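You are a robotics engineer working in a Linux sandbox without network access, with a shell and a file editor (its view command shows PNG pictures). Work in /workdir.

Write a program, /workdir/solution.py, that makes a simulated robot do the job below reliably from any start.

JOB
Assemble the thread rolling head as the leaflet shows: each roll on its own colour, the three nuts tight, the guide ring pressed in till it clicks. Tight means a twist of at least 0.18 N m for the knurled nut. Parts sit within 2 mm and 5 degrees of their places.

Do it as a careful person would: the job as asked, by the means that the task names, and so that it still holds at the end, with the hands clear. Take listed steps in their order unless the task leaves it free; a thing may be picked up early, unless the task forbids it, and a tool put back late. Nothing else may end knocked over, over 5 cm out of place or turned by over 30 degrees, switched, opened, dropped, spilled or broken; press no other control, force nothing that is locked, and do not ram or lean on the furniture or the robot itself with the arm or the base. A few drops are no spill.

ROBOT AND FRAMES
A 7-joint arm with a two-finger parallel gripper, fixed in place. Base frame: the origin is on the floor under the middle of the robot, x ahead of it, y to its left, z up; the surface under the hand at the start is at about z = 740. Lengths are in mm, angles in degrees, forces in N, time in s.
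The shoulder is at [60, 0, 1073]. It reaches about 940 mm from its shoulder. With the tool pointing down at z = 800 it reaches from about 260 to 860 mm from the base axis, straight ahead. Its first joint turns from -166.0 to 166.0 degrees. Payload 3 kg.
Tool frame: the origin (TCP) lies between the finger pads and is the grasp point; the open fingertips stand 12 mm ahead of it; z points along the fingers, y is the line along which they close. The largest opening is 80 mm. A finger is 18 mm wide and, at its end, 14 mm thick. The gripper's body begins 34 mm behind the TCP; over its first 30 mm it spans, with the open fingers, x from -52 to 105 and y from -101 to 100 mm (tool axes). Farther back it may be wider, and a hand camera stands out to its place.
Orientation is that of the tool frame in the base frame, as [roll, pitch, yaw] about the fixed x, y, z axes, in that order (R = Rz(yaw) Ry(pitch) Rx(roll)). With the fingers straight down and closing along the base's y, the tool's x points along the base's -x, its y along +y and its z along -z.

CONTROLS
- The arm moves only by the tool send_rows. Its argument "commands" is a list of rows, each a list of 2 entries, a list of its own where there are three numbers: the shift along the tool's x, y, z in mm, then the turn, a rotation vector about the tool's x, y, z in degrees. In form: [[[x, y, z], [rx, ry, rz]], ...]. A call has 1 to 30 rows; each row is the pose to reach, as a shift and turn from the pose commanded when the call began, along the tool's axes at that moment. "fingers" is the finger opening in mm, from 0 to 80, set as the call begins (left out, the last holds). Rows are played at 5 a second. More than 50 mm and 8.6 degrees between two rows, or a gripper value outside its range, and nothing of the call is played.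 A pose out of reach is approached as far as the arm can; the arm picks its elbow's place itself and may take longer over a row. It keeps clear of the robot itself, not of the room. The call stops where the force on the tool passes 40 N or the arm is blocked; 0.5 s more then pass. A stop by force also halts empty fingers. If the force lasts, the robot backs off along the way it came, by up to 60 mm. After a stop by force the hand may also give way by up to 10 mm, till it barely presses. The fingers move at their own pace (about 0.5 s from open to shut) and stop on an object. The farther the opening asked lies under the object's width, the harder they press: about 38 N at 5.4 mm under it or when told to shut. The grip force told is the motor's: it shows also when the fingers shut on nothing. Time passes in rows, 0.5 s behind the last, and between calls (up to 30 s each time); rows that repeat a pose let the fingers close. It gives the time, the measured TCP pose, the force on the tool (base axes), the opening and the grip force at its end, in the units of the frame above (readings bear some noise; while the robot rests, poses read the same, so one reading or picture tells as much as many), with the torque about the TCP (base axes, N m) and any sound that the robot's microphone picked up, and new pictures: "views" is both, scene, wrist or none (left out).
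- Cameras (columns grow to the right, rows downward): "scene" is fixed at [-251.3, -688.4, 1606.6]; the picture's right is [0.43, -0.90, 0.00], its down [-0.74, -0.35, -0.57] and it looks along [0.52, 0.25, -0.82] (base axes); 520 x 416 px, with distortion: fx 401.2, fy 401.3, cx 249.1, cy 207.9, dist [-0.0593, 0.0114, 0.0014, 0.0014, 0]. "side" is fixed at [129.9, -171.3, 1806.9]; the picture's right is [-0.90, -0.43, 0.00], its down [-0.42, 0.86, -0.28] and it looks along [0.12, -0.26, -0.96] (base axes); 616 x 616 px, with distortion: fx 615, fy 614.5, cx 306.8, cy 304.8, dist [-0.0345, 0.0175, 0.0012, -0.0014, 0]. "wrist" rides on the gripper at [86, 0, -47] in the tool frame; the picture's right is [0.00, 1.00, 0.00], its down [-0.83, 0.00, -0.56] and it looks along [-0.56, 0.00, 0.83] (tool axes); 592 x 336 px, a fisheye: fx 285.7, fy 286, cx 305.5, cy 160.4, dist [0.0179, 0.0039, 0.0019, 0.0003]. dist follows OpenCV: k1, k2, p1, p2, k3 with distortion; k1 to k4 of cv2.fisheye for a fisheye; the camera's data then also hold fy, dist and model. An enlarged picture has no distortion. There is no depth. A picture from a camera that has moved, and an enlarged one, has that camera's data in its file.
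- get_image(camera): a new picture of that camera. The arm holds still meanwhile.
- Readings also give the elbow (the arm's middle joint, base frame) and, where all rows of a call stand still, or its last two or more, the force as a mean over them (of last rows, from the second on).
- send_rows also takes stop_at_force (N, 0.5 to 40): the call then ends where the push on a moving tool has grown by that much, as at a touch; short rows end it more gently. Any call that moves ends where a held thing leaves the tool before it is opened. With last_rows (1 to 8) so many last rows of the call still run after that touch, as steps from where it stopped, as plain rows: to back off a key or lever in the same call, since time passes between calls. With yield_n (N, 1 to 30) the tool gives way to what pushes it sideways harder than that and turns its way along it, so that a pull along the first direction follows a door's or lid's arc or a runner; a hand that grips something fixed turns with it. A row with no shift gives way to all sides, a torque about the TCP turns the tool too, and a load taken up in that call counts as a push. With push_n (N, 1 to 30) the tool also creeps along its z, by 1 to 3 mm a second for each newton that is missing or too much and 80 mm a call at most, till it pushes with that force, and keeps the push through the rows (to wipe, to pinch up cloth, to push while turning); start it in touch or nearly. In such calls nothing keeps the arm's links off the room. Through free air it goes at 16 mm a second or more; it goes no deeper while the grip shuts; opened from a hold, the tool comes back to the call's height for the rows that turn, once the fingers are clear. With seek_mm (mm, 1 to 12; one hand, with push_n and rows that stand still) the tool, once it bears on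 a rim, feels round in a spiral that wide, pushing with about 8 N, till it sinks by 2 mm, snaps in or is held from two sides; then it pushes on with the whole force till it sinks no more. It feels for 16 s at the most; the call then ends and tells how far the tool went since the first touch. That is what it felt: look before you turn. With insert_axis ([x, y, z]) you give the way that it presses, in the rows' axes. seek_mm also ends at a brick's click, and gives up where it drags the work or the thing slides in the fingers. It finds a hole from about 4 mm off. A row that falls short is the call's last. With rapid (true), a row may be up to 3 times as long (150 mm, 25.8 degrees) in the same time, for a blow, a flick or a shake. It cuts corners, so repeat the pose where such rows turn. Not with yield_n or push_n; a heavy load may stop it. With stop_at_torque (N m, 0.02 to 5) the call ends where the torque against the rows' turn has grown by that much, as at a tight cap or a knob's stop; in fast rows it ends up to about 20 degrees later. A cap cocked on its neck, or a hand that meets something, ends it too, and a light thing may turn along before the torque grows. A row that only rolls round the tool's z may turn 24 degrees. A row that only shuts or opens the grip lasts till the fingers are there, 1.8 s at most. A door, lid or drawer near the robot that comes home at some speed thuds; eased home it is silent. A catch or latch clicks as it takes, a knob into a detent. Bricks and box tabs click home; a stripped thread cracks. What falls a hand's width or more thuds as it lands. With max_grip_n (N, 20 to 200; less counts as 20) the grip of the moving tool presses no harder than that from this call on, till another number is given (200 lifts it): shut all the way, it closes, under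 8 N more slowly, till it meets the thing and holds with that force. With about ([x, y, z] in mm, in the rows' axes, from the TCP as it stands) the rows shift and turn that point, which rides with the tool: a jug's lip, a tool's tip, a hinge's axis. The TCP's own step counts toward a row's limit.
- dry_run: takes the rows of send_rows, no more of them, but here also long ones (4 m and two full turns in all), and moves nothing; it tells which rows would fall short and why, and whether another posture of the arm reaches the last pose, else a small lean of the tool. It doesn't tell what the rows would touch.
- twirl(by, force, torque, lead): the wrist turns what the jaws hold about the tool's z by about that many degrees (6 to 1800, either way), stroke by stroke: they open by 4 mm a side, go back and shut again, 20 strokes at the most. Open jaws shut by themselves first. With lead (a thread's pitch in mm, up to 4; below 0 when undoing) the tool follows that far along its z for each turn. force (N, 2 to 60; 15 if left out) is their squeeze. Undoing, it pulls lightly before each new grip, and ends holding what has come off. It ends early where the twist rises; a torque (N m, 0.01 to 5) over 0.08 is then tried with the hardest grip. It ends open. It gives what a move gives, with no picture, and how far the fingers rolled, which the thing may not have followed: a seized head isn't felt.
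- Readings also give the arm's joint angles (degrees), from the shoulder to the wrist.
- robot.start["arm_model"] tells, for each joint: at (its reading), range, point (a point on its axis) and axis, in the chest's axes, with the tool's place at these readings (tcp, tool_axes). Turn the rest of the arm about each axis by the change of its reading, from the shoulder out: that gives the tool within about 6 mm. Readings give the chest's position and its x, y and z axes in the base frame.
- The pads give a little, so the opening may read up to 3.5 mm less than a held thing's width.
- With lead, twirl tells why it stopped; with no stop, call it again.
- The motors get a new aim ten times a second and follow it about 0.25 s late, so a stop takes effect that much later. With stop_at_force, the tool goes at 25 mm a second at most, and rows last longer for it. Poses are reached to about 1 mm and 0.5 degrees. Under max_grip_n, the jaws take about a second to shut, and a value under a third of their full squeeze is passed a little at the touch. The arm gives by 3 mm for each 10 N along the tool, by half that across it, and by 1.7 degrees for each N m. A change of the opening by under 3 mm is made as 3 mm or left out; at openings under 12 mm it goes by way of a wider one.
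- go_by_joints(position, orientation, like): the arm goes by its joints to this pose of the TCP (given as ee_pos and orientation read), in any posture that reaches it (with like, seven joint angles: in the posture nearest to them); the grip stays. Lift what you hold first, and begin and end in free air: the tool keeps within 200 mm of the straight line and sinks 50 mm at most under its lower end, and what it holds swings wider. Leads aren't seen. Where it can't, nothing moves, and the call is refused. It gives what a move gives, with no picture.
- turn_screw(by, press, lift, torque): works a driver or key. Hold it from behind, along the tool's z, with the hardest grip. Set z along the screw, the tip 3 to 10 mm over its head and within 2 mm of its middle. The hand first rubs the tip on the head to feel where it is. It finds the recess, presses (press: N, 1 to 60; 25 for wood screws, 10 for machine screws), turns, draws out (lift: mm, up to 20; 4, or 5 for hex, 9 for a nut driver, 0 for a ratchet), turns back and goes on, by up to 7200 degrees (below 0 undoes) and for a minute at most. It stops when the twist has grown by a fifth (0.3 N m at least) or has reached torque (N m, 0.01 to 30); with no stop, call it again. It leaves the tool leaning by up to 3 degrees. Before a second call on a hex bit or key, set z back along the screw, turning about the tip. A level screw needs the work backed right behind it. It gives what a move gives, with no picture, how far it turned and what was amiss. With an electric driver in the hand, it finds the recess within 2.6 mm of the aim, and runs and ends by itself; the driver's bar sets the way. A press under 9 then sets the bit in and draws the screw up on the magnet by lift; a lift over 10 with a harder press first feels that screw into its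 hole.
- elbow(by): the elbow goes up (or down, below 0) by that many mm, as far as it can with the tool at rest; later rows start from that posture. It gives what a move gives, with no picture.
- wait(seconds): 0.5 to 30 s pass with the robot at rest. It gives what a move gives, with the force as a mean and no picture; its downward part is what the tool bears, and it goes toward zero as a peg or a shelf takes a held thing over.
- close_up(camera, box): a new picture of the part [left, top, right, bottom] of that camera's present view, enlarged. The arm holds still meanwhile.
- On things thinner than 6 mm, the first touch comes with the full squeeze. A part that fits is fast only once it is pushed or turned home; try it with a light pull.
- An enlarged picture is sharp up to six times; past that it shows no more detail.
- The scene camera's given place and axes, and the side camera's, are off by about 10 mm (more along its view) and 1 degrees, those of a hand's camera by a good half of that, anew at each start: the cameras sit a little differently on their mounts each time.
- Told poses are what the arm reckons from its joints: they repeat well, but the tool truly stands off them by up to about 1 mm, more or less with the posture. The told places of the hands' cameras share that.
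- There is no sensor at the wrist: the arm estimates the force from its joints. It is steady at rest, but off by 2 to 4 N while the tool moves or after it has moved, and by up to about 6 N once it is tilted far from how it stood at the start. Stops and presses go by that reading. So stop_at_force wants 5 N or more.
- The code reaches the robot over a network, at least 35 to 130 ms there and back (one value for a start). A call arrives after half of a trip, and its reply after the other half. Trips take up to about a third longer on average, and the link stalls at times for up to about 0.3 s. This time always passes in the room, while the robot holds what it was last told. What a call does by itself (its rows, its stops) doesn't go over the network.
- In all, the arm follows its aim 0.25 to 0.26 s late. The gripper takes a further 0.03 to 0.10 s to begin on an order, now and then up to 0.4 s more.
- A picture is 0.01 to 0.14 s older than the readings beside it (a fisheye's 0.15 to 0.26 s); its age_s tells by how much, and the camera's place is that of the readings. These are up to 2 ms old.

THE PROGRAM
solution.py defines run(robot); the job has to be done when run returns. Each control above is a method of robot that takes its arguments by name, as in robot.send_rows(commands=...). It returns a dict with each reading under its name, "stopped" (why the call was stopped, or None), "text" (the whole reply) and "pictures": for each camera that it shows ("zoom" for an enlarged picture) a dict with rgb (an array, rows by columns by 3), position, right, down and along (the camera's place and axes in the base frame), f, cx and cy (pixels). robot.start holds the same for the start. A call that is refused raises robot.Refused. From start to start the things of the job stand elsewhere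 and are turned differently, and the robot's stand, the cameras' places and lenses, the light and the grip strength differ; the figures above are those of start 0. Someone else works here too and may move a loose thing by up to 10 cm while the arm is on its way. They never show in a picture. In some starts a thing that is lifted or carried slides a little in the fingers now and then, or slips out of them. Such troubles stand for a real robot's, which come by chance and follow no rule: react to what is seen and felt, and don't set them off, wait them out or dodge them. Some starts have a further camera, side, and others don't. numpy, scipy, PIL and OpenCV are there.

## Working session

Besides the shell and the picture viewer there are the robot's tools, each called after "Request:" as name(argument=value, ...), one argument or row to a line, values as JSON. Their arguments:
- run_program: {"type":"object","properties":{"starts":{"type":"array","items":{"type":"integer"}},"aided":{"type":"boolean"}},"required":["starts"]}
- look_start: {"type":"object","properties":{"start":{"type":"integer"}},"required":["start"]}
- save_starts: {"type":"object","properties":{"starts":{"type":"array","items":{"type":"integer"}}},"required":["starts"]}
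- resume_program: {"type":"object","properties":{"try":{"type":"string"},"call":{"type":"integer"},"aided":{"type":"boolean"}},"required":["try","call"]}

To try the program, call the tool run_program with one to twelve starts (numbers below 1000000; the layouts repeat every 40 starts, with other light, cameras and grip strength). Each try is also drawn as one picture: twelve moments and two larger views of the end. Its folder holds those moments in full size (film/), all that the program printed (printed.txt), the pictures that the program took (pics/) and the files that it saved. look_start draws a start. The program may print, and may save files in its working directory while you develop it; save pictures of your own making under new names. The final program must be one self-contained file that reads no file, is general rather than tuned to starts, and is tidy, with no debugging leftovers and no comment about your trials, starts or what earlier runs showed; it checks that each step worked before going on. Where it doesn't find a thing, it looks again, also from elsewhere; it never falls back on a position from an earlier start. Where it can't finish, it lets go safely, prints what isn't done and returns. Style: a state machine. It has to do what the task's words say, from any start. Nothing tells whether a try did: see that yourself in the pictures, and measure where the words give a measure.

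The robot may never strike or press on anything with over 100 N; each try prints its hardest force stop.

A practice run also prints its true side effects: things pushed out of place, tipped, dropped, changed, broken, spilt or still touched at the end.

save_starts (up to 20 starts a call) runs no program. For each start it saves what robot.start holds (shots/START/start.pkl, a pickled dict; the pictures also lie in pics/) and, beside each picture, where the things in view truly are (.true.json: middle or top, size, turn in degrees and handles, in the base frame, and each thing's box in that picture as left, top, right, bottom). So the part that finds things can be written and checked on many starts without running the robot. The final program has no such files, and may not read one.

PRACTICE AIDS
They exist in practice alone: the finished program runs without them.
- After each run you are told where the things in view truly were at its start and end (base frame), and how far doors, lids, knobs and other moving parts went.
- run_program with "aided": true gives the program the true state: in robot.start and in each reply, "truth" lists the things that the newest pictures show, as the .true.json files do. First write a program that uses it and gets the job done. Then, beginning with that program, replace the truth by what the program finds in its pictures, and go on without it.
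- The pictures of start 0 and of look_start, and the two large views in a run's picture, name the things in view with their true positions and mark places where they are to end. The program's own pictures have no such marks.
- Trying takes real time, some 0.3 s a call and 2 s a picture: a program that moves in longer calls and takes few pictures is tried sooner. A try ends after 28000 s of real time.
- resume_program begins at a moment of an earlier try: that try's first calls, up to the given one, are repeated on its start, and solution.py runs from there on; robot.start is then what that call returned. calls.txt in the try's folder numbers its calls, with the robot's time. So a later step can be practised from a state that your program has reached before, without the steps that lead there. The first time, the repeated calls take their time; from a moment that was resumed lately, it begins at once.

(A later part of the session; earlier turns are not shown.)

```bash
cd /workdir && cat src/a_head.py src/b_vision.py
```

```text
"""Assembles the thread rolling head in the order of its leaflet.

The hand camera is calibrated on the head's coloured seats, the bench is surveyed, and then each
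part is found, gripped, measured in the fingers, set in its place and checked there.
Lengths are in mm, angles in degrees, forces in N; poses are 4 x 4 matrices in the base frame.
"""
from contextlib import suppress
from copy import deepcopy
from dataclasses import dataclass, replace
from functools import cache, cached_property
from itertools import chain, islice

import cv2
import numpy as np
from scipy import ndimage
from scipy.optimize import least_squares
from scipy.spatial.transform import Rotation

X, Y, Z = np.eye(3)

# The robot.
SHOULDER = np.array([60.0, 0.0, 1073.0])
CAMERA_AT = np.array([86.0, 0.0, -47.5])
CAMERA_AXES = np.array([[0.0, 1.0, 0.0], [-0.827, 0.0, -0.562], [-0.562, 0.0, 0.827]]).T
FINGERTIP = 12.0        # ahead of the grasp point
FLANGE = 207.0          # behind it

# The head's body: heights are above the bench, radii from its axis.
BENCH_Z = 740.0
FACE_HEIGHT = 70.0
FACE_RADIUS = 66.0
SEAT_CIRCLE = 33.0
STUD_CIRCLE = 52.0
STUD_LENGTH = 45.0
STUD_RADIUS = 4.0
SEAT_DEPTH = 14.0
PAINT_RADII = (12.0, 20.0)
COLOURS = ("red", "blue", "yellow")


# ---------------------------------------------------------------- geometry

def turn(axis, degrees):
    return Rotation.from_rotvec(np.radians(degrees) * np.asarray(axis, float)).as_matrix()


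def pose(position, axes=np.eye(3)):
    result = np.eye(4)
    result[:3, :3], result[:3, 3] = axes, position
    return result


def shifted(frame, shift):
    return pose(frame[:3, 3] + shift, frame[:3, :3])


def swung(frame, spin, pivot):
    return pose(pivot + spin @ (frame[:3, 3] - pivot), spin @ frame[:3, :3])


def apply(frame, points):
    return np.asarray(points) @ frame[:3, :3].T + frame[:3, 3]


def polar(radius, degrees, z=0.0):
    angle = np.radians(degrees)
    return np.stack(np.broadcast_arrays(radius * np.cos(angle), radius * np.sin(angle), z), -1)


def bearing(vector):
    return np.degrees(np.arctan2(vector[1], vector[0]))


def wrap(degrees, period=360.0):
    return (degrees + period / 2) % period - period / 2


def unit(vectors):
    return vectors / (np.linalg.norm(vectors, axis=-1, keepdims=True) + 1e-12)


def apart(a, b):
    """Level distance between points."""
    return np.linalg.norm(np.asarray(a)[..., :2] - np.asarray(b)[..., :2], axis=-1)


def angle_between(a, b):
    return np.degrees(np.arccos(np.clip(unit(a) @ unit(b), -1, 1)))


def hand_axes(heading, lean=0.0, bank=0.0):
    """Fingers down and the camera looking toward heading; lean swings the fingers that way, bank to its left."""
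    return turn(Z, heading) @ turn(Y, -lean) @ turn(X, bank) @ np.diag([-1.0, 1.0, -1.0])


def box_points(low, high, spacing):
    """Points over the faces of a box."""
    ticks = [np.linspace(a, b, int(np.ceil(abs(b - a) / spacing)) + 1) for a, b in zip(low, high)]
    grid = np.stack(np.meshgrid(*ticks, indexing="ij"), -1).reshape(-1, 3)
    return grid[(np.isclose(grid, low) | np.isclose(grid, high)).any(1)]


@cache
def finger_points(opening):
    half = opening / 2
    finger = np.vstack([box_points((-9, half, -6), (9, half + 14, FINGERTIP), 4.5),
                        box_points((-10, half + 3, -20), (10, half + 20, -10), 5),
                        box_points((-10, half + 3, -34), (10, half + 26, -24), 7)])
    return [finger, finger * [1, -1, 1]]


# ---------------------------------------------------------------- pictures

class View:
    """A pinhole picture together with the camera's place and axes."""

    def __init__(self, picture, position=None, axes=None):
        self.rgb = picture["rgb"].astype(np.float32)
        self.focal = picture["f"]
        self.centre = np.array([picture["cx"], picture["cy"]])
        self.position = np.asarray(picture["position"] if position is None else position, float)
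        self.axes = told_axes(picture) if axes is None else axes
        self.hidden = np.zeros(self.rgb.shape[:2], bool)

    def halved(self):
        """The same view with pixels of twice the size."""
        cx, cy = (self.centre - 0.5) / 2
        small = cv2.resize(np.dstack([self.rgb, self.hidden]), None, fx=0.5, fy=0.5, interpolation=cv2.INTER_AREA)
        view = View({"rgb": small[..., :3], "f": self.focal / 2, "cx": cx, "cy": cy}, self.position, self.axes)
        view.hidden = small[..., 3] > 0
        return view

    def project(self, points):
        local = (np.asarray(points) - self.position) @ self.axes
        return self.centre + self.focal * local[..., :2] / np.maximum(local[..., 2:], 1e-3)

    def pixels_per_mm(self, point):
        return self.focal / np.linalg.norm(point - self.position)

    def on_level(self, pixels, z):
        """Where the rays through these pixels meet the level z."""
        flat = (np.asarray(pixels, float) - self.centre) / self.focal
        rays = np.concatenate([flat, np.ones_like(flat[..., :1])], -1) @ self.axes.T
        return self.position + rays * (z - self.position[2]) / np.minimum(rays[..., 2:], -1e-3)

    def mask(self, points, margin=0):
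        """The pixels within the outline round these points."""
        mask = np.zeros(self.hidden.shape, np.uint8)
        ahead = points[(points - self.position) @ self.axes[:, 2] > 10]
        if len(ahead) > 2:
            hull = cv2.convexHull(np.clip(self.project(ahead), -9e3, 9e3).astype(np.int32))
            cv2.fillConvexPoly(mask, hull, 1)
            cv2.polylines(mask, [hull], True, 1, 2 * margin + 1)
        return mask > 0

    def hide(self, points, margin=0):
        """Marks the outline round these points as showing nothing of interest."""
        self.hidden |= self.mask(points, margin)


def told_axes(picture):
    u, _, vt = np.linalg.svd(np.array([picture[key] for key in ("right", "down", "along")]).T)
    return u @ vt


def sample(image, pixels):
    """The image's values at these pixels; zero outside of it."""
    grid = np.clip(pixels, -9, 9e3).astype(np.float32)
    shape = grid.shape[:-1]
    grid = grid.reshape(-1, shape[-1], 2)
    values = cv2.remap(np.asarray(image, np.float32), grid, None, cv2.INTER_LINEAR)
    return values.reshape(shape + image.shape[2:])


def level_grid(low, high, z, step):
    xs, ys = np.meshgrid(np.arange(low[0], high[0], step), np.arange(low[1], high[1], step))
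    return np.stack([xs, ys, np.full_like(xs, z)], -1)


def ring_mean(image, inner, outer, step):
    """The mean over a ring about each cell of a top view."""
    reach = int(outer / step) + 1
    radius = np.hypot(*np.mgrid[-reach:reach + 1, -reach:reach + 1]) * step
    kernel = ((radius >= inner) & (radius <= outer)).astype(np.float32)
    return cv2.filter2D(image, -1, kernel / kernel.sum(), borderType=cv2.BORDER_CONSTANT)


def patch_areas(mask):
    """For each cell of the mask, the number of cells in its connected patch."""
    labels, _ = ndimage.label(mask)
    return np.bincount(labels.ravel())[labels] * mask


def ramp(values, zero, one):
    return np.clip((values - zero) / (one - zero), 0, 1)


def paint_strength(rgb, colour):
    r, g, b = np.moveaxis(rgb, -1, 0)
    return {"red": r - np.maximum(g, b), "yellow": np.minimum(r, g) - b,
            "blue": b - np.maximum(r, 0.9 * g)}[colour]


def materials(view):
    """How much each pixel looks like each material, judged against the green mat."""
    logs = np.log(cv2.GaussianBlur(view.rgb, (0, 0), 0.8) + 6)
    red, blue, light = logs[..., 0] - logs[..., 1], logs[..., 2] - logs[..., 1], logs[..., 1]
    green = (red < -0.15) & (blue < -0.04) & (blue > -0.5) & (light > 3.8) & ~view.hidden
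    if green.sum() < 500:
        green = np.ones_like(green)
    red, blue = red - np.median(red[green]), blue - np.median(blue[green])
    shade = cv2.GaussianBlur(cv2.resize(np.dstack([light * green, green]).astype(np.float32), (37, 37),
                                        interpolation=cv2.INTER_AREA), (0, 0), 4)
    shade = (shade[..., 0] + 1e-3 * np.median(light[green])) / (shade[..., 1] + 1e-3)
    light = light - cv2.resize(shade, light.shape[::-1])
    grey = 2 * red + blue
    warm = 0.45 * red - 0.9 * blue
    plain = ramp(abs(warm), 0.4, 0.25)
    looks = {
        "shown": 1.0,
        "mat": ramp(grey + np.maximum(light, 0), 0.7, 0.45) * plain * ramp(light, -0.95, -0.65),
        "steel": ramp(grey + 0.6 * np.maximum(light, 0), 0.45, 0.75) * plain * ramp(light, -0.35, -0.15),
        "black": ramp(light - 0.3 * np.clip(grey, 0, 1), -0.6, -0.85) * ramp(abs(warm), 0.55, 0.35) * ramp(red, 0.9, 0.7),
        "gold": ramp(warm, 0.35, 0.6) * ramp(blue, 0.0, -0.15) * ramp(light, -0.55, -0.25) * ramp(red, 1.3, 1.1),
        "red": ramp(red, 0.6, 0.9) * ramp(blue, -0.2, -0.05) * ramp(light, -1.3, -1.0),
        "blue": ramp(blue, 0.4, 0.6) * ramp(light, -1.0, -0.7),
    }
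    return {name: (look * ~view.hidden).astype(np.float32) for name, look in looks.items()}


# ---------------------------------------------------------------- the head's body

def find_body(view, face_z, low, high):
    """The pose of the body's face where three coloured seats stand together, or None."""
    step = 2.0
    grid = level_grid(low, high, face_z, step)
    top = sample(view.rgb, view.project(grid))
    rings = [ring_mean(np.clip(paint_strength(top, colour) / (top.sum(2) + 40), 0, 0.2), *PAINT_RADII, step)
             for colour in COLOURS]
    best, found = 0.09, None
    for yaw in range(0, 360, 4):
        shifts = np.round(polar(SEAT_CIRCLE, yaw + 120 * np.arange(3))[:, 1::-1] / step).astype(int)
        score = np.min([np.roll(ring, -shift, (0, 1)) for ring, shift in zip(rings, shifts)], 0)
        cell = np.unravel_index(score.argmax(), score.shape)
        if score[cell] > best:
            best, found = score[cell], pose(grid[cell], turn(Z, yaw))
    return found


def seat_pixel(view, centre, colour):
    """The pixel of a coloured seat's middle, from the two edges of its paint, or None."""
    paint = paint_strength(view.rgb, colour)
    spokes = polar(1, np.arange(0, 360, 4))
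    centre, scale = np.array(centre), 1.0
    for span in (3.5, 1.5):
        steps = np.linspace(-span, span, 41)
        points, radii = [], []
        for radius, sign in zip(PAINT_RADII, (1, -1)):
            lines = centre + (scale * radius + steps)[:, None] * spokes[:, None]
            slope = sign * ndimage.gaussian_filter1d(sample(paint, view.project(lines)), 2, order=1, mode="nearest")
            offset, height = peaks(slope, steps)
            good = height > 0.5 * np.median(height)
            points.append((centre + (scale * radius + offset)[:, None] * spokes)[good])
            radii.append(np.full(good.sum(), radius))
        points, radii = np.vstack(points), np.concatenate(radii)
        if len(points) < len(spokes):
            return None
        fit = least_squares(lambda x: apart(points, x) - x[2] * radii, [*centre[:2], scale],
                            loss="cauchy", f_scale=0.15)
        centre[:2], scale = fit.x[:2], fit.x[2]
    return view.project(centre) if np.median(abs(fit.fun)) < 0.3 else None


def peaks(curves, steps, weight=1.0):
    """Place and height of each curve's highest point, between its samples."""
    index = np.clip((curves * weight).argmax(1), 1, len(steps) - 2)
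    rows = np.arange(len(curves))
    for _ in range(2):
        uphill = np.argmax([curves[rows, index + k] for k in (-1, 0, 1)], 0) - 1
        index = np.clip(index + uphill, 1, len(steps) - 2)
    before, top, after = (curves[rows, index + k] for k in (-1, 0, 1))
    between = np.clip(0.5 * (before - after) / np.minimum(before - 2 * top + after, -1e-6), -1, 1)
    return steps[index] + between * (steps[1] - steps[0]), top * (top >= np.maximum(before, after))


def mounted_view(picture, tool, mount):
    """The view of a hand camera that sits off its told place by mount (a shift and a turn)."""
    twist = Rotation.from_rotvec(tool[:3, :3] @ mount[3:], degrees=True).as_matrix()
    return View(picture, apply(tool, CAMERA_AT + mount[:3]), twist @ told_axes(picture))


def solve_mount(sightings, body):
    """The camera's mount and the body's pose from sightings (view, tool pose, seat pixels)."""
    def body_at(x):
        return pose(x[6:9], turn(Z, x[9]))

    def misses(x):
        seats = apply(body_at(x), polar(SEAT_CIRCLE, 120 * np.arange(3)))
        result = [x[:3] / 6, x[3:6] / 0.6, x[10:] / 0.15]
        for (view, tool, pixels), jitter in zip(sightings, x[10:].reshape(-1, 3)):
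            twist = Rotation.from_rotvec(tool[:3, :3] @ x[3:6], degrees=True).as_matrix()
            local = (seats - apply(tool, CAMERA_AT + x[:3]) - jitter) @ twist @ view.axes
            result.append((view.centre + view.focal * local[:, :2] / local[:, 2:] - pixels).ravel() / 0.2)
        return np.concatenate(result)

    guess = np.r_[np.zeros(6), body[:3, 3], bearing(body[:3, 0]), np.zeros(3 * len(sightings))]
    fit = least_squares(misses, guess, x_scale="jac")
    return fit.x[:6], body_at(fit.x), np.sqrt(np.mean(fit.fun ** 2))
```

```bash
cd /workdir && cat src/c_parts.py src/d_bench.py
```

```text
# ---------------------------------------------------------------- the parts

@dataclass(eq=False)
class Kind:
    """A kind of part. Its origin is the middle of its foot and its z axis points up."""
    name: str
    material: str
    radius: float       # where the fingers take it
    height: float
    bore: float         # radius of its hole
    chamfer: float
    grip_depth: float   # how far the fingertips reach below its top
    shoulder: float = 0.0   # height at which the gripped wall begins
    collar: float = 0.0     # radius below that height
    rest: float = 0.0       # how far over its seat it rests until it is screwed or pressed home
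    paint: tuple = ()       # the radii of a painted ring on its end faces
    top_only: bool = False  # whether only the edges of its top are to be matched

    @property
    def width(self):
        return 2 * self.radius

    @cached_property
    def crown(self):
        return replace(self, top_only=True)

    @property
    def extent(self):
        return PLATE_REACH if self is PLATE else self.radius

    @property
    def fallen_tilts(self):
        """The angles from upright at which it may lean or lie."""
        if not self.collar:
            return 50, 90
        return np.degrees(np.arctan2(self.shoulder, self.radius - self.collar)), 90, 180


SPINDLE = Kind("roll spindle", "steel", 7.0, 47.0, 0.0, 1.5, 19.0)
BUSH = Kind("bronze bush", "gold", 11.0, 26.0, 7.25, 1.0, 17.0)
ROLLS = [Kind(colour + " thread roll", colour.replace("yellow", "gold"), 22.5, 26.0, 11.25, 1.0, 14.0,
              paint=(12.45, 20.5))
         for colour in COLOURS]
SLEEVE = Kind("spacer sleeve", "black", 8.0, 27.0, 4.3, 0.8, 17.0)
PLATE = Kind("head plate", "steel", 19.4, 17.0, 14.7, 0.85, 8.5, 7.0)
NUT = Kind("knurled nut", "steel", 13.0, 17.0, 4.3, 0.8, 8.0, 7.0, 8.0, 7.9)
RING = Kind("guide ring", "gold", 18.0, 20.2, 11.1, 0.85, 8.5, 10.2, 14.5, 1.1)
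KINDS = [PLATE, *ROLLS, RING, NUT, BUSH, SLEEVE, SPINDLE]

PLATE_THICKNESS = 7.0
PLATE_REACH = 63.5
PLATE_HOLES = [(SEAT_CIRCLE, 0, 7.45), (STUD_CIRCLE, 60, 4.45)]   # circle, first angle, radius


def circle_edges(centre, radius, faces):
    """Rows of point, tangent and the two adjoining faces' normals, given as (outward, up)."""
    angles = np.linspace(0, 360, int(np.clip(5 * radius, 24, 72)), endpoint=False)
    return np.stack([centre + polar(radius, angles), polar(1, angles + 90),
                     *(polar(out, angles, up) for out, up in faces)], 1)


@cache
def crease_edges(kind):
    """The circles at which a part's faces, or their colours, meet."""
    if kind is PLATE:
        holes = [circle_edges(polar(circle, first + 120 * i, PLATE_THICKNESS), radius, [(0, 1), (0, 1)])
                 for circle, first, radius in PLATE_HOLES for i in range(3)]
        return np.vstack(holes + [crease_edges(PLATE.crown)])
    cut, slope = kind.chamfer, np.sqrt(0.5)
    circles = []
    for z, up, radius in ((kind.height, 1, kind.radius), (0.0, -1, kind.collar or kind.radius)):
        flat, wall, outer, inner = (0, up), (1, 0), (slope, up * slope), (-slope, up * slope)
        circles += [(z, radius - cut, flat, outer), (z - up * cut, radius, wall, outer)]
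        if kind.bore:
            circles += [(z, edge, flat, flat) for edge in kind.paint or [kind.bore + cut]]
            circles += [(z - up * cut, kind.bore, inner, inner)]
    if kind.collar:
        circles.append((kind.shoulder + cut, kind.radius, (1, 0), (slope, -slope)))
    return np.vstack([circle_edges(z * Z, radius, faces) for z, radius, *faces in circles
                      if z > kind.height / 2 + 2 or not kind.top_only])


def facing_edges(kind, frame, view):
    """Points and tangents (in the part's frame) of the edges that face the camera."""
    eye = apply(np.linalg.inv(frame), view.position)
    edges = crease_edges(kind)
    sight = unit(eye - edges[:, 0])
    edges = edges[np.maximum((edges[:, 2] * sight).sum(1), (edges[:, 3] * sight).sum(1)) > 0.1]
    points, tangents = edges[:, 0], edges[:, 1]
    if kind is not PLATE and not kind.top_only and np.hypot(*eye[:2]) > 1.5 * kind.radius:
        graze = np.degrees(np.arccos(kind.radius / np.hypot(*eye[:2])))
        heights = np.linspace(kind.shoulder + 2, kind.height - 2, int((kind.height - kind.shoulder) / 1.5))
        sides = np.vstack([polar(kind.radius, bearing(eye) + side * graze, heights) for side in (-1, 1)])
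        points, tangents = np.vstack([points, sides]), np.vstack([tangents, np.tile(Z, (len(sides), 1))])
    return points, tangents


class EdgeMap:
    """The strength and the direction of the edges in one view."""

    def __init__(self, view):
        self.view = view
        tone = cv2.GaussianBlur(np.log(view.rgb + 25), (0, 0), 1.0)
        gx, gy = (cv2.Sobel(tone, cv2.CV_32F, *order) / 8 for order in ((1, 0), (0, 1)))
        self.tensor = np.dstack([(gx * gx).sum(2), (gx * gy).sum(2), (gy * gy).sum(2), ~view.hidden])
        self.floor = 2 * np.sqrt(np.median(self.tensor[..., 0] + self.tensor[..., 2])) + 0.006

    def normals(self, frame, points, tangents):
        """The directions in the picture across these edges of a part."""
        along = self.view.project(apply(frame, points + 0.05 * tangents)) - self.view.project(apply(frame, points))
        return (unit(along)[:, ::-1] * [1, -1]).astype(np.float32)

    def contrast(self, pixels, normals):
        """The picture's slope along the normals less that across them, and whether the pixels are shown."""
        xx, xy, yy, shown = np.moveaxis(sample(self.tensor, pixels), -1, 0)
        nx, ny = normals[..., 0], normals[..., 1]
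        along = np.maximum(xx * nx * nx + 2 * xy * nx * ny + yy * ny * ny, 0)
        shown = shown > 0.99
        return np.maximum(np.sqrt(along) - np.sqrt(np.maximum(xx + yy - along, 0)), 0) * shown, shown

    def targets(self, kind, frame, span):
        """A function that tells how far the part's edges lie, in a frame near this one, from the nearest seen ones."""
        points, tangents = facing_edges(kind, frame, self.view)
        pixels, normals = self.view.project(apply(frame, points)), self.normals(frame, points, tangents)
        steps = np.linspace(-1, 1, 21) * max(span * self.view.pixels_per_mm(frame[:3, 3]), 2.5)
        curves, shown = self.contrast(pixels[:, None] + steps[:, None] * normals[:, None], normals[:, None])
        offsets, heights = peaks(curves, steps, np.exp(-2 * (steps / steps[-1]) ** 2))
        weights = ramp(heights, 0.5 * self.floor, 4 * self.floor) * shown.all(1)
        return lambda near: weights * (((self.view.project(apply(near, points)) - pixels) * normals).sum(1) - offsets)


class Edges:
    """The edges in one or more views of a place, to which those of a part are matched."""

    def __init__(self, *views, most_points=1000):
        self.maps = [EdgeMap(view) for view in views]
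        self.view = views[0]
        self.most_points = most_points

    def search(self, kind, frames, slides=(), reach=0.0):
        """The best match, scored from 0 to 1, among the frames, each slid by up to reach."""
        best = 0.0, frames[0]
        step = 1.5 / self.view.pixels_per_mm(frames[0][:3, 3])
        ticks = step * np.arange(-(reach // step), reach // step + 1)
        shifts = np.zeros((1, 3))
        for slide in slides:
            shifts = (shifts[:, None] + ticks[:, None] * slide).reshape(-1, 3)
        for frame in frames:
            matched, seen, total = np.zeros((3, len(shifts)))
            for edges in self.maps:
                points, tangents = facing_edges(kind, frame, edges.view)
                points, tangents = (rows[::len(points) // self.most_points + 1] for rows in (points, tangents))
                if len(points):
                    pixels = edges.view.project(apply(frame, points) + shifts[:, None])
                    contrast, shown = edges.contrast(pixels, edges.normals(frame, points, tangents))
                    matched += (contrast / (contrast + 2 * edges.floor)).sum(1)
                    seen += shown.sum(1)
                    total += len(points)
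            scores = matched / np.maximum(seen, 0.35 * total + 1)
            if scores.max() > best[0]:
                best = scores.max(), shifted(frame, shifts[scores.argmax()])
        return best

    def refine(self, kind, frame, slides, hinges=()):
        """Slides and turns the frame onto the nearest edges; gives the match and the frame."""
        def moved(x):
            spin = Rotation.from_rotvec(x[len(slides):] @ np.reshape(hinges, (-1, 3)), degrees=True).as_matrix()
            return shifted(swung(frame, spin, apply(frame, kind.height * Z)), x[:len(slides)] @ np.array(slides))

        for span in (1.0, 0.6, 0.4):
            targets = [edges.targets(kind, frame, span) for edges in self.maps]
            fit = least_squares(lambda x: np.concatenate([misses(moved(x)) for misses in targets] + [0.05 * x]),
                                np.zeros(len(slides) + len(hinges)), loss="cauchy", f_scale=0.6)
            frame = moved(fit.x)
        return self.search(kind, [frame])

    def climb(self, kind, frame):
        """Slides and tilts the frame in all ways for as long as the match gets better."""
        match = 0.0
        for angle in (12, 12, 12, 12, 6, 6, 3):
            middle = apply(frame, kind.height / 2 * Z)
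            tilts = [turn(frame[:3, :3] @ polar(1, around), angle) for around in range(0, 360, 60)]
            match, frame = self.search(kind, [frame] + [swung(frame, tilt, middle) for tilt in tilts], (X, Y, Z), 4)
        return match, frame

    def fit_standing(self, kind, frame):
        """The match and the frame of a part that stands about here."""
        if kind is PLATE:
            _, frame = self.search(PLATE.crown, [frame], (X, Y), 6)
            _, frame = self.search(kind, [frame @ pose(np.zeros(3), turn(Z, yaw)) for yaw in range(0, 120, 1)])
            return self.refine(kind, frame, (X, Y), (Z,))
        _, frame = self.search(kind, [frame], (X, Y), 12 if kind is SLEEVE else 6)
        return self.refine(kind, frame, (X, Y))

    def fit_seated(self, kind, seat):
        """The match and the frame of a part that sits in this place, or higher."""
        crown = kind if kind is PLATE else kind.crown
        across = self.view.axes[:, 0]
        _, frame = self.search(crown, [shifted(seat, 8 * Z + aside * across) for aside in np.linspace(-1.5, 1.5, 11)], (Z,), 12)
        return self.refine(crown, frame, (Z, across))

    def fit_fallen(self, kind, frames):
        """The match and the frame of a part that lies about as in one of the frames."""
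        _, frame = self.search(kind, frames, (X, Y), 5)
        return self.refine(kind, frame, (X, Y), (Z,))


@dataclass(eq=False)
class Part:
    kind: Kind
    frame: np.ndarray
    sureness: float = 1.0
    checked: bool = True    # whether its kind and posture are beyond doubt

    @cached_property
    def middle(self):
        return apply(self.frame, self.kind.height / 2 * Z)

    @cached_property
    def tilt(self):
        return angle_between(self.frame[:3, 2], Z)

    @cached_property
    def outline(self):
        """Points round its foot, its shoulder and its top."""
        kind, rim = self.kind, np.arange(0, 360, 20)
        foot = np.where(rim % 120 == 60, PLATE_REACH, 44.0) if kind is PLATE else kind.collar or kind.radius
        return apply(self.frame, np.vstack([polar(foot, rim), polar(kind.radius, rim, kind.shoulder),
                                            polar(kind.radius, rim, kind.height)]))

    @cached_property
    def top(self):
        return self.outline[:, 2].max()

    @cached_property
    def bottom(self):
        return self.outline[:, 2].min()

    @cached_property
    def spread(self):
        """How far it reaches from its middle, a plate's brim aside."""
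        return np.hypot(self.kind.radius, self.kind.height / 2 * np.sin(np.radians(self.tilt)))

    @property
    def upright(self):
        return self.tilt < 20

    @property
    def lying(self):
        return 20 <= self.tilt < 135

    def face_points(self):
        """Points on its top face."""
        kind = self.kind
        return apply(self.frame, polar((kind.radius + kind.bore) / 2, np.arange(0, 360, 30), kind.height))

    def end_for_end(self):
        return replace(self, frame=self.frame @ pose(self.kind.height * Z, turn(X, 180)))


def resting(kind, place, tilt, direction):
    """The frame of a part that rests on this place, its top tilted toward the direction."""
    part = Part(kind, pose(np.zeros(3), turn(Z, direction) @ turn(Y, tilt)))
    return shifted(part.frame, place - [*part.middle[:2], part.bottom])


def postures(kind, place):
    """The frames in which a part can rest on this place, in one list for each tilt."""
    if kind is PLATE:
        return [[pose(place, turn(Z, yaw)) for yaw in range(0, 120, 4)]]
    return [[resting(kind, place, tilt, direction)
             for direction in range(0, 1 if tilt % 180 == 0 else 180 if tilt == 90 and not kind.collar else 360, 12)]
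            for tilt in (0, *kind.fallen_tilts)]


def locate(kind, views, places, reach, possible):
    """The part of this kind, in any possible posture, that the views show round these places, or None."""
    rough, fine = Edges(*(view.halved() for view in views), most_points=50), Edges(*views)
    guesses = [rough.search(kind, frames, (X, Y), reach) for place in places for frames in postures(kind, place)]
    parts = []
    guesses = [frame for _, frame in sorted(guesses, key=lambda guess: -guess[0]) if possible(Part(kind, frame), 8)]
    for frame in guesses[:5]:
        _, rested = fine.search(kind, [frame], (X, Y), 2)
        match, rested = fine.refine(kind, rested, (X, Y), (Z,))
        _, free = fine.search(kind, [rough.climb(kind, frame)[1]], (X, Y, Z), 1.7)
        free_match, free = fine.refine(kind, free, (X, Y, Z), (X, Y, Z))
        parts += [Part(kind, rested, match), Part(kind, free, free_match - 0.05)]
    part = max((part for part in parts if possible(part, 3)), key=lambda part: part.sureness, default=None)
    print("  locate", part and (round(part.sureness, 2), part.middle.round().tolist(), round(part.tilt)))
    if part is None or part.sureness < 0.5:
        return None
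    return replace(part, kind=roll_by_paint(part, views)) if kind in ROLLS else part


def standing_score(kind, view, looks, grid):
    """How much the view looks as if such a part stood on each cell of the grid."""
    def mean(material, inner, outer, height=kind.height):
        return ring_mean(sample(looks[material], view.project(grid + height * Z)), inner, outer, 1.0)

    if kind is PLATE:
        level = PLATE_THICKNESS
        scores = [mean("steel", 21, 25, level), 1.3 * mean("steel", 27, 39, level), 1.3 - mean("steel", 0, 12),
                  1.15 - mean("steel", 66, 72, level), 1.4 - mean("steel", 50, 60, level)]
    elif kind is SLEEVE:
        scores = [mean("black", 0, 7.5, kind.height / 2) * mean("black", 0, 7.5),
< truncated lines 306-323 >
... = apart(corners.mean(0), view.position) < 1.5 * (view.position[2] - bench_z) + 40
        if steep and kind.extent < apart(low, high) < 4 * kind.extent + 130:
            grid = level_grid(low - 16, high + 16, bench_z, 1.0)
            score = cv2.GaussianBlur(standing_score(kind, view, looks, grid), (0, 0), 1.0)
            if score.max() > 0.5:
                yield Part(kind, pose(grid[np.unravel_index(score.argmax(), score.shape)]), score.max())


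def sight_parts(view, looks, bench_z):
    """The parts that stand upright on the bench in this view, the surest first."""
    edges, found, parts = Edges(view), [], []
    for kind in KINDS:
        for part in candidates(kind, view, looks, bench_z):
            if part.sureness > (0.7 if kind.material == "steel" else 0.5):
                match, frame = edges.fit_standing(kind, part.frame)
                found.append(Part(kind, frame, match * part.sureness, False))
    for part in sorted(found, key=lambda part: -part.sureness):
        top = view.project(apply(part.frame, part.kind.height * Z))
        if part.sureness > 0.36 and not any(encloses(view.project(other.outline), top) for other in parts):
            parts.append(part)
    return parts


def sight_strays(kind, view, looks, level, known):
    """Guesses that a part of this kind is what makes an unknown patch on the mat."""
    things = ndimage.binary_opening((looks["shown"] - looks["mat"] > 0.5) & ~known, iterations=2)
    labels, count = ndimage.label(ndimage.binary_fill_holes(things))
    material = looks[kind.material] + looks["steel"] * (kind in ROLLS)
    for patch in (labels == label for label in range(1, count + 1)):
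        place = view.on_level(ndimage.center_of_mass(patch)[::-1], level + min(kind.radius, kind.height / 2))
        size = patch.sum() / view.pixels_per_mm(place) ** 2 / (kind.width * kind.height)
        surround = ndimage.binary_dilation(patch, iterations=5) & ~ndimage.binary_dilation(patch, iterations=2)
        if 0.25 < size < 4 and material[patch].mean() > 0.15 and looks["mat"][surround].mean() > 0.45:
            yield Part(kind, pose(np.r_[place[:2], level]), 0.3 * material[patch].mean() * min(size, 1), False)


def roll_by_paint(part, views):
    """The kind of roll whose colour the part's end faces show."""
    strengths = np.zeros(len(COLOURS))
    for view in views:
        for end in (part, part.end_for_end()):
            facing = max(unit(view.position - end.middle) @ end.frame[:3, 2] - 0.15, 0)
            paint = sample(view.rgb, view.project(end.face_points()))
            strengths += [facing * np.maximum(paint_strength(paint, colour), 0).sum() for colour in COLOURS]
    return ROLLS[strengths.argmax()] if strengths.any() else part.kind


def encloses(pixels, pixel):
    return cv2.pointPolygonTest(cv2.convexHull(pixels.astype(np.float32)), pixel.tolist(), False) >= 0


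def overlap(part, other):
    extent = sum(42.0 if p.kind is PLATE else p.kind.radius for p in (part, other))
    return apart(part.middle, other.middle) < extent - 1


# ---------------------------------------------------------------- the bench

BASE_HALF, BASE_HEIGHT = 80.0, 13.0
NECK_RADIUS, FACE_THICKNESS = 40.0, 30.0
LEAFLET_WIDTH, LEAFLET_LENGTH, LEAFLET_SLOPE = 420.0, 300.0, 51.0
CLUTTER_HEIGHT = 24.0
HAND = np.vstack([box_points((-22, -101, -55), (22, 101, -34), 11), box_points((-32, -103, -105), (32, 103, -55), 16),
                  box_points((-53, -24, -92), (-25, 24, -42), 12), box_points((66, -18, -76), (106, 18, -36), 12),
                  box_points((25, -8, -105), (75, 8, -60), 16), box_points((-48, -90, -170), (48, 48, -105), 32)])


def wrist_at(tool):
    """Where the wrist's middle lies when the arm stretches toward this tool pose."""
    along = tool[:3, 2]
    flange = tool[:3, 3] - FLANGE * along
    outward = flange - SHOULDER
    return flange - 88 * unit(outward - (outward @ along) * along)


def reachable(tool):
    return 230 < np.linalg.norm(wrist_at(tool) - SHOULDER) < 712


def prism_gap(level_gap, points, top):
    rise = points[:, 2] - top
    return np.where((level_gap > 0) & (rise > 0), np.hypot(level_gap, rise), np.maximum(level_gap, rise))


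def cylinder_gap(points, centre, radius, top):
    return prism_gap(apart(points, centre) - radius, points, top)


class Bench:
    """What is known of the bench: the head, the leaflet, the mat, the parts and other clutter."""
    STEP = 2.0

    def __init__(self, body):
        self.body = body
        self.z = body[2, 3] - FACE_HEIGHT
        self.studs = apply(body, polar(STUD_CIRCLE, 60 + 120 * np.arange(3)))
        self.loose, self.fitted, self.clutter = [], [], []
        self.leaflet = None
        self.grid = level_grid(body[:3, 3] - 660, body[:3, 3] + 660, self.z, self.STEP)
        self.bare, self.white, self.table = np.zeros((3, *self.grid.shape[:2]), bool)
        self.clutter_gap = np.full(self.bare.shape, 1e3, np.float32)

    def cells(self, table, points):
        index = np.round((points[..., :2] - self.grid[0, 0, :2]) / self.STEP).astype(int)
        index = np.clip(index, 0, min(table.shape) - 1)
        return table[index[..., 1], index[..., 0]]

    def solids(self):
        """The head with all that is fitted to it, as prisms: the points round each, its bottom and its top."""
        rim, centre = np.arange(0, 360, 15), self.body[:3, 3]
        yield apply(self.body, polar(np.sqrt(2) * BASE_HALF, (45, 135, 225, 315))), self.z, self.z + BASE_HEIGHT
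        yield centre + polar(NECK_RADIUS, rim), self.z + BASE_HEIGHT, centre[2]
        yield centre + polar(FACE_RADIUS, rim), centre[2] - FACE_THICKNESS, centre[2]
        for stud in self.studs:
            yield stud + polar(STUD_RADIUS, rim), stud[2], stud[2] + STUD_LENGTH
        for part in self.fitted:
            yield part.middle + polar(part.kind.radius, rim), max(part.bottom, centre[2]), part.top
            if part.kind is PLATE:
                yield part.outline, part.bottom, part.bottom + PLATE_THICKNESS

    def hide_above(self, view, level):
        """Hides the leaflet, and what stands out of the head over this level; gives the view."""
        for points, bottom, top in self.solids():
            if top > level + 2:
                view.hide(np.vstack([points * [1, 1, 0] + z * Z for z in (max(bottom, level + 2), top)]), 2)
        if self.leaflet:
            place, half = self.leaflet
            sheet = box_points((0, -half, 0), (LEAFLET_LENGTH, half, 0), 20) @ turn(Y, -LEAFLET_SLOPE).T
            view.hide(apply(place, np.vstack([sheet, sheet * [1, 1, 0]])))
        return view

    def ledges(self):
        """The levels on which a part may come to rest on the head, each with places that cover it."""
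        kinds = [part.kind for part in self.fitted]
        upper = ([SLEEVE.height + PLATE_THICKNESS] if PLATE in kinds else [0, ROLLS[0].height] if ROLLS[0] in kinds else [0])
        base = [(x, y) for x in (-66, -22, 22, 66) for y in (-66, -22, 22, 66) if np.hypot(x, y) > NECK_RADIUS]
        face = [(x, y) for x in (-44, 0, 44) for y in (-44, 0, 44)]
        for height, places in [(BASE_HEIGHT - FACE_HEIGHT, base)] + [(height, face) for height in upper]:
            yield self.body[2, 3] + height, apply(self.body, [(x, y, height) for x, y in places])

    def map_ground(self, view):
        """Enters where the view shows bare mat, and where something pale."""
        self.hide_above(view, self.z - 2)
        looks = materials(view)
        pixels = view.project(self.grid)
        steep = apart(self.grid, view.position) < 1.5 * (view.position[2] - self.z)
        self.bare |= steep & (sample(looks["mat"], pixels) > 0.6)
        self.white |= steep & (sample(looks["steel"], pixels) > 0.6)

    def map_fixtures(self):
        """Finds the table's outline and the leaflet's foot; tells whether the leaflet was seen."""
        mat = patch_areas(ndimage.binary_opening(self.bare, iterations=3)) * self.STEP ** 2 > 3e4
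        if not mat.any():
            return False
        outline = cv2.convexHull(np.argwhere(mat)[:, ::-1].astype(np.int32))
        self.table = cv2.fillConvexPoly(np.zeros(mat.shape, np.uint8), outline, 1) > 0
        solid = ndimage.binary_opening(self.white & ~self.bare, iterations=2)
        border = self.grid[solid & ndimage.binary_dilation(mat, iterations=2)] - self.body[:3, 3]
        best, leaflet = 110, None
        for yaw in bearing(self.body[:3, 0]) + 180 + np.arange(-50, 50, 0.5):
            back, across, _ = (border @ turn(Z, yaw)).T
            counts, edges = np.histogram(back, np.arange(110, 330, 2))
            counts = np.convolve(counts, np.ones(2), "valid")
            if counts.max() > best:
                best, depth = counts.max(), edges[counts.argmax() + 1]
                foot = np.sort(across[abs(back - depth) < 3])
                inside = np.searchsorted(foot, foot + LEAFLET_WIDTH + 4) - np.arange(len(foot))
                ends = foot[inside.argmax()], foot[inside.argmax() + inside.max() - 1]
                middle = self.body[:3, 3] + turn(Z, yaw) @ [depth - 2, np.mean(ends), -FACE_HEIGHT]
                leaflet = pose(middle, turn(Z, yaw)), LEAFLET_WIDTH - min(ends[1] - ends[0], LEAFLET_WIDTH) / 2
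        self.leaflet = leaflet
        return leaflet is not None

    def map_clutter(self):
        """Enters the pale things that are no parts."""
        solid = self.white & ~self.bare & self.table
        for part in self.loose:
            solid &= apart(self.grid, part.middle) > part.kind.extent + 5
        solid = patch_areas(ndimage.binary_opening(solid, iterations=2)) * self.STEP ** 2 > 1500
        labels, count = ndimage.label(solid)
        self.clutter = [self.grid[labels == label] for label in range(1, count + 1)]
        if count:
            self.clutter_gap = ndimage.distance_transform_edt(~solid) * self.STEP - self.STEP / 2

    def observe(self, view, lost=None):
        """Brings the list of loose parts up to date with the view, and with guesses at a lost kind of part."""
        self.hide_above(view, self.z - 2)
        looks = materials(view)
        self.loose = [part for part in self.loose
                      if sample(looks["mat"], view.project(part.face_points())).mean() < 0.8]
        for part in filter(self.may_stand, sight_parts(view, looks, self.z)):
            if all(not other.checked and other.sureness < part.sureness for other in self.loose if overlap(part, other)):
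                self.enter(part)
        if lost:
            known = np.any([view.hidden] + [view.mask(points, 3) for points in
                                            self.clutter + [part.outline for part in self.loose if part.checked]], 0)
            self.loose += [guess for guess in sight_strays(lost, view, looks, self.z, known)
                           if not any(overlap(guess, other) for other in self.loose if other.kind is lost)]

    def enter(self, part):
        self.loose = [other for other in self.loose if not overlap(part, other)] + [part]

    def forget(self, part):
        self.loose = [other for other in self.loose if other is not part]

    def admits(self, part, slack):
        """Whether the part could be where it seems to be, without sinking into the bench or the head."""
        depths = [self.z - part.bottom, -self.base_gap(part.outline).min(),
                  min(self.body[2, 3] - part.bottom, FACE_RADIUS - apart(part.middle, self.body[:3, 3]),
                      part.top - self.body[2, 3] + FACE_THICKNESS)]
        return max(depths) < slack

    def may_stand(self, part):
        rim = part.middle * [1, 1, 0] + polar(part.kind.radius - 3, np.arange(0, 360, 45), self.z + 1)
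        return self.cells(self.table, rim).all() and min(self.base_gap(rim).min(), self.leaflet_gap(rim).min()) > 0

    def open_places(self, extent, near):
        """Bare places for a part of this extent, well away from other things and the table's edge; the nearest first."""
        places = self.grid[::10, ::10].reshape(-1, 3)
        rims = places[:, None] + polar(extent + 25, np.arange(0, 360, 20))
        margin = self.cells(ndimage.distance_transform_edt(self.table), places) * self.STEP - extent
        good = self.cells(self.bare, rims).all(1) & (self.gap(places + Z) > extent + 30) & (margin > 25)
        cost = (apart(places, near) + 4 * np.maximum(80 - margin, 0)
                + 3 * np.maximum(210 - apart(places, self.body[:3, 3]), 0)
                + 5 * np.maximum(abs(apart(places, SHOULDER) - 555) - 150, 0))
        return places[good][np.argsort(cost[good])]

    def leaflet_gap(self, points):
        if self.leaflet is None:
            return np.full(len(points), 1e3)
        place, half = self.leaflet
        back, across, up = apply(np.linalg.inv(place), points).T
        cos, sin, _ = polar(1, LEAFLET_SLOPE)
        along = np.clip(back * cos + up * sin, 0, LEAFLET_LENGTH)
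        front = np.where(up * cos > back * sin, np.hypot(back - along * cos, up - along * sin),
                         np.maximum(up - LEAFLET_LENGTH * sin, up * cos - back * sin))
        side = abs(across) - half
        return np.where((front > 0) & (side > 0), np.hypot(front, side), np.maximum(front, side))

    def base_gap(self, points):
        local = abs(apply(np.linalg.inv(self.body), points)[:, :2]) - BASE_HALF
        return prism_gap(np.linalg.norm(np.maximum(local, 0), axis=1) + np.minimum(local.max(1), 0),
                         points, self.z + BASE_HEIGHT)

    def gap(self, points, ignore=None):
        """Each point's distance from the nearest thing on the bench."""
        gaps = [self.leaflet_gap(points), self.base_gap(points),
                cylinder_gap(points, self.body[:3, 3], FACE_RADIUS, self.body[2, 3]),
                prism_gap(self.cells(self.clutter_gap, points), points, self.z + CLUTTER_HEIGHT)]
        gaps += [cylinder_gap(points, stud, STUD_RADIUS, stud[2] + STUD_LENGTH) for stud in self.studs]
        for part in self.loose + self.fitted:
            if part is not ignore:
                gaps.append(cylinder_gap(points, part.middle, part.spread, part.top))
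                if part.kind is PLATE:
                    gaps.append(cylinder_gap(points, part.middle, PLATE_REACH, part.frame[2, 3] + PLATE_THICKNESS))
        return np.min(gaps, 0)

    def height_over(self, tool, opening):
        """How far the hand could sink and still keep clear of the bench's top."""
        return min(apply(tool, np.vstack(finger_points(opening)))[:, 2].min() - 1, apply(tool, HAND)[:, 2].min() - 6) - self.z

    def room(self, tool, opening, ignore=None):
        """The room round the fingers, and that round the rest of the hand and the forearm."""
        wrist = wrist_at(tool)
        arm = np.vstack([apply(tool, -FLANGE * Z), wrist + np.arange(0, 250, 50)[:, None] * unit(SHOULDER - wrist)])
        return (self.gap(apply(tool, np.vstack(finger_points(opening))), ignore).min(),
                min(self.gap(apply(tool, HAND)).min(), self.gap(arm).min() - 60))
```

```bash
cd /workdir && sed -n 300,326p src/c_parts.py; cat src/e_arm.py
```

```text
    if kind is PLATE:
        level = PLATE_THICKNESS
        scores = [mean("steel", 21, 25, level), 1.3 * mean("steel", 27, 39, level), 1.3 - mean("steel", 0, 12),
                  1.15 - mean("steel", 66, 72, level), 1.4 - mean("steel", 50, 60, level)]
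    elif kind is SLEEVE:
        scores = [mean("black", 0, 7.5, kind.height / 2) * mean("black", 0, 7.5),
                  1.6 * mean("mat", 12, 17, kind.height / 2) - 0.2]
    else:
        scores = [mean(kind.material, kind.bore + 1 if kind.bore else 0, kind.radius - (2.5 if kind in ROLLS else 1)),
                  1.15 - 1.3 * mean(kind.material, kind.radius + 2, kind.radius + 5),
                  0.3 + 1.3 * mean("mat", kind.radius + 3, kind.radius + 12)]
        if kind.material != "steel":
            scores.append(1.5 - mean(kind.material, 0, kind.bore - 2))
    return np.min(scores, 0) * (mean("shown", 0, kind.radius + 3) > 0.93)


def candidates(kind, view, looks, bench_z):
    """Places where a patch of the right material and size suggests such a part."""
    labels, _ = ndimage.label(looks[kind.material] > 0.5)
    for rows, columns in ndimage.find_objects(labels):
        corners = [(column, row) for column in (columns.start, columns.stop) for row in (rows.start, rows.stop)]
        corners = view.on_level(corners, bench_z + kind.height)
        low, high = corners.min(0), corners.max(0)
        steep = apart(corners.mean(0), view.position) < 1.5 * (view.position[2] - bench_z) + 40
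        if steep and kind.extent < apart(low, high) < 4 * kind.extent + 130:
            grid = level_grid(low - 16, high + 16, bench_z, 1.0)
            score = cv2.GaussianBlur(standing_score(kind, view, looks, grid), (0, 0), 1.0)
# ---------------------------------------------------------------- the arm

ROW_LENGTH, ROW_ANGLE = 46.0, 7.8   # the most from one row to the next


class Trouble(Exception):
    """A step did not go as it should."""


class OutOfReach(Trouble):
    """The arm cannot take up a pose."""


def azimuth(point):
    return bearing(point - SHOULDER)


def hand_pose(position, heading, lean=0.0, bank=0.0):
    """A tool pose whose heading is counted from the direction away from the robot."""
    return pose(position, hand_axes(azimuth(position) + heading, lean, bank))


def heading_of(tool):
    return wrap(bearing(tool[:3, 1]) - 90 - azimuth(tool[:3, 3]) - 45) + 45


def viewing_pose(target, heading, lean, span):
    """The tool pose that aims the hand camera at the target."""
    axes = hand_axes(azimuth(target) + heading, lean)
    return pose(target - axes @ (CAMERA_AT + span * CAMERA_AXES[:, 2]), axes)


def at_height(tool, z):
    return shifted(tool, (z - tool[2, 3]) * Z)


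def distance(a, b):
    """How far two tool poses differ, taken at a hand's breadth."""
    return np.linalg.norm(a[:3, 3] - b[:3, 3]) + 50 * Rotation.from_matrix(a[:3, :3].T @ b[:3, :3]).magnitude()


def halfway(a, b, share):
    spin = Rotation.from_matrix(a[:3, :3].T @ b[:3, :3]).as_rotvec()
    return pose(a[:3, 3] + share * (b[:3, 3] - a[:3, 3]), a[:3, :3] @ Rotation.from_rotvec(share * spin).as_matrix())


def between(start, goal, via=()):
    """Eased poses from start to goal by way of some places, round the robot's base and within the wrist's range."""
    def attitude(tool):
        tilt = Rotation.from_matrix(hand_pose(tool[:3, 3], heading_of(tool))[:3, :3].T @ tool[:3, :3])
        return np.r_[heading_of(tool), tilt.as_rotvec(degrees=True)]

    def tool_at(share):
        radius, around, z = (np.interp(share * marks[-1], marks, column) for column in columns)
        heading, *tilt = first + share * (last - first)
        upright = hand_pose(SHOULDER * [1, 1, 0] + polar(radius, around, z), heading)
        return upright @ pose(np.zeros(3), Rotation.from_rotvec(tilt, degrees=True).as_matrix())

    first, last = attitude(start), attitude(goal)
    places = np.array([start[:3, 3], *via, goal[:3, 3]])
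    columns = apart(places, SHOULDER), [azimuth(place) for place in places], places[:, 2]
    marks = along_way(places)
    shares = np.linspace(0, 1, 3 * len(places))
    tools = np.array([tool_at(share) for share in shares])
    moves = np.linalg.inv(tools[:-1]) @ tools[1:]
    rows = np.maximum(np.linalg.norm(moves[:, :3, 3], axis=1) / ROW_LENGTH,
                      np.degrees(Rotation.from_matrix(moves[:, :3, :3]).magnitude()) / ROW_ANGLE)
    rows = np.r_[0, np.cumsum(rows + 1e-6)]
    times = np.linspace(0, 1, int(1.5 * rows[-1]) + 2)[1:]
    return [tool_at(share) for share in np.interp(rows[-1] * times ** 2 * (3 - 2 * times), rows, shares)]


def along_way(places):
    """How far each of the places lies from the first, by way of the others."""
    return np.r_[0, np.cumsum(np.linalg.norm(np.diff(places, axis=0), axis=1) + 1e-6)]


class Arm:
    """The robot's controls in terms of poses, and its latest readings."""

    def __init__(self, robot):
        self.robot = robot
        self.mount = np.zeros(6)
        self.lens = robot.start["pictures"]["wrist"]
        self.shut = False       # whether the fingers were last told to grip
        self.clicked = False    # whether a click was heard since this was last cleared
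        self.note(robot.start)

    def note(self, reply):
        """Takes in a reply; gives the reason why the call ended early, if it did."""
        self.reply = reply
        self.tool = pose(reply["ee_pos"], Rotation.from_euler("xyz", reply["orientation"], degrees=True).as_matrix())
        self.aim = self.tool
        self.width = reply["grip_width"]
        self.clicked |= any(sound in str(reply.get("heard")) for sound in ("snap", "click"))
        return reply.get("stopped") or ("out of reach" if "out of reach" in reply.get("text", "") else None)

    def send(self, shifts, turns, **options):
        """Sends rows; gives the reason for a stop, if there was one."""
        self.shut = options["fingers"] == 0 if "fingers" in options else self.shut
        commands = np.stack([shifts, turns], 1).tolist()
        return self.note(self.robot.send_rows(commands=commands, **options))

    def play(self, poses, batch=20, **options):
        """Goes through the poses, one to a row; gives the reason for a stop, if there was one."""
        for first in range(0, len(poses), batch):
            goals = poses[first:first + batch]
            rows = np.linalg.inv(self.aim) @ goals
            stopped = self.send(rows[:, :3, 3], Rotation.from_matrix(rows[:, :3, :3]).as_rotvec(degrees=True), **options)
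            if stopped:
                return stopped
            self.aim = goals[-1]
        return None

    def move(self, *goals, via=(), **options):
        """Goes through the goals in free air and comes to rest at the last; via leads from the first to the second."""
        poses = [self.aim]
        for index, goal in enumerate(goals):
            if distance(poses[-1], goal) > 1.5 or goal is goals[-1]:
                poses += between(poses[-1], goal, via if index == 1 else ())
        stopped = self.play(poses[1:] + poses[-1:], **options)
        if stopped == "out of reach" or not stopped and distance(self.tool, goals[-1]) > 6:
            raise OutOfReach("the arm falls short")
        if stopped:
            raise Trouble(stopped)
        self.aim = halfway(self.aim, self.tool, 0.3)

    def lower(self, depth, force, step=2.0):
        """Goes straight down until something bears the hand; tells whether something did."""
        drops = np.linspace(0, depth, int(depth / step) + 2)[1:]
        return bool(self.play([shifted(self.aim, -drop * Z) for drop in drops], 30, stop_at_force=force))

    def feel_in(self, width, force):
        """Presses straight down, feeling round for the hole where the part bears on a rim."""
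        down = self.aim[:3, :3].T @ -Z
        self.send(*np.zeros((2, 2, 3)), push_n=force, seek_mm=width, insert_axis=down.tolist())

    def roll(self, degrees, pace, sink=0.0, **options):
        """Turns the upright hand clockwise, pace degrees to a row, while it sinks; gives the reason for a stop."""
        shares = np.linspace(0, 1, int(abs(degrees) / pace) + 2)[1:, None]
        goal = self.aim @ pose(sink * Z, turn(Z, degrees))
        stopped = self.send(shares * sink * Z, shares * degrees * Z, **options)
        if not stopped:
            self.aim = goal
        return stopped

    def unwind(self):
        """Takes up the plain posture, high over the bench, if the joints at the shoulder have wound up."""
        around = azimuth(self.tool[:3, 3])
        if abs(self.reply["joint angles"][0] - around) < 65:
            return
        plain = hand_pose(SHOULDER * [1, 1, 0] + polar(543, around, 1060), 0)
        self.move(at_height(self.aim, max(self.aim[2, 3], 1020)))
        self.play(between(self.aim, plain))
        orientation = Rotation.from_matrix(plain[:3, :3]).as_euler("xyz", degrees=True)
        with suppress(self.robot.Refused):
            self.note(self.robot.go_by_joints(position=plain[:3, 3].tolist(), orientation=orientation.tolist(),
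                                              like=[around, 0, 0, 120, 0, 60, 0]))

    def fingers(self, opening):
        """Sets the fingers, a second time if a passing jolt halted them."""
        for _ in range(2):
            if not self.play([self.aim], fingers=float(np.clip(opening, 0, 80))) or np.linalg.norm(self.reply["force"]) > 12:
                break

    def grips(self, width):
        return -4.5 < self.width - width < 1.5

    def look(self, target, half):
        """An enlarged picture from the hand camera, half pixels to each side of the target."""
        ray = (apply(np.linalg.inv(self.tool), target) - CAMERA_AT) @ CAMERA_AXES
        pixel = [self.lens["cx"], self.lens["cy"]] + self.lens["f"] * np.radians(angle_between(ray, Z)) * unit(ray[:2])
        column, row = np.clip(pixel, half, np.array(self.lens["rgb"].shape[1::-1]) - half)
        box = [int(edge) for edge in (column - half, row - half, column + half, row + half)]
        view = mounted_view(self.robot.close_up(camera="wrist", box=box)["pictures"]["zoom"], self.tool, self.mount)
        for finger in finger_points(self.width):
            view.hide(apply(self.tool, finger), 4)
        return view
```

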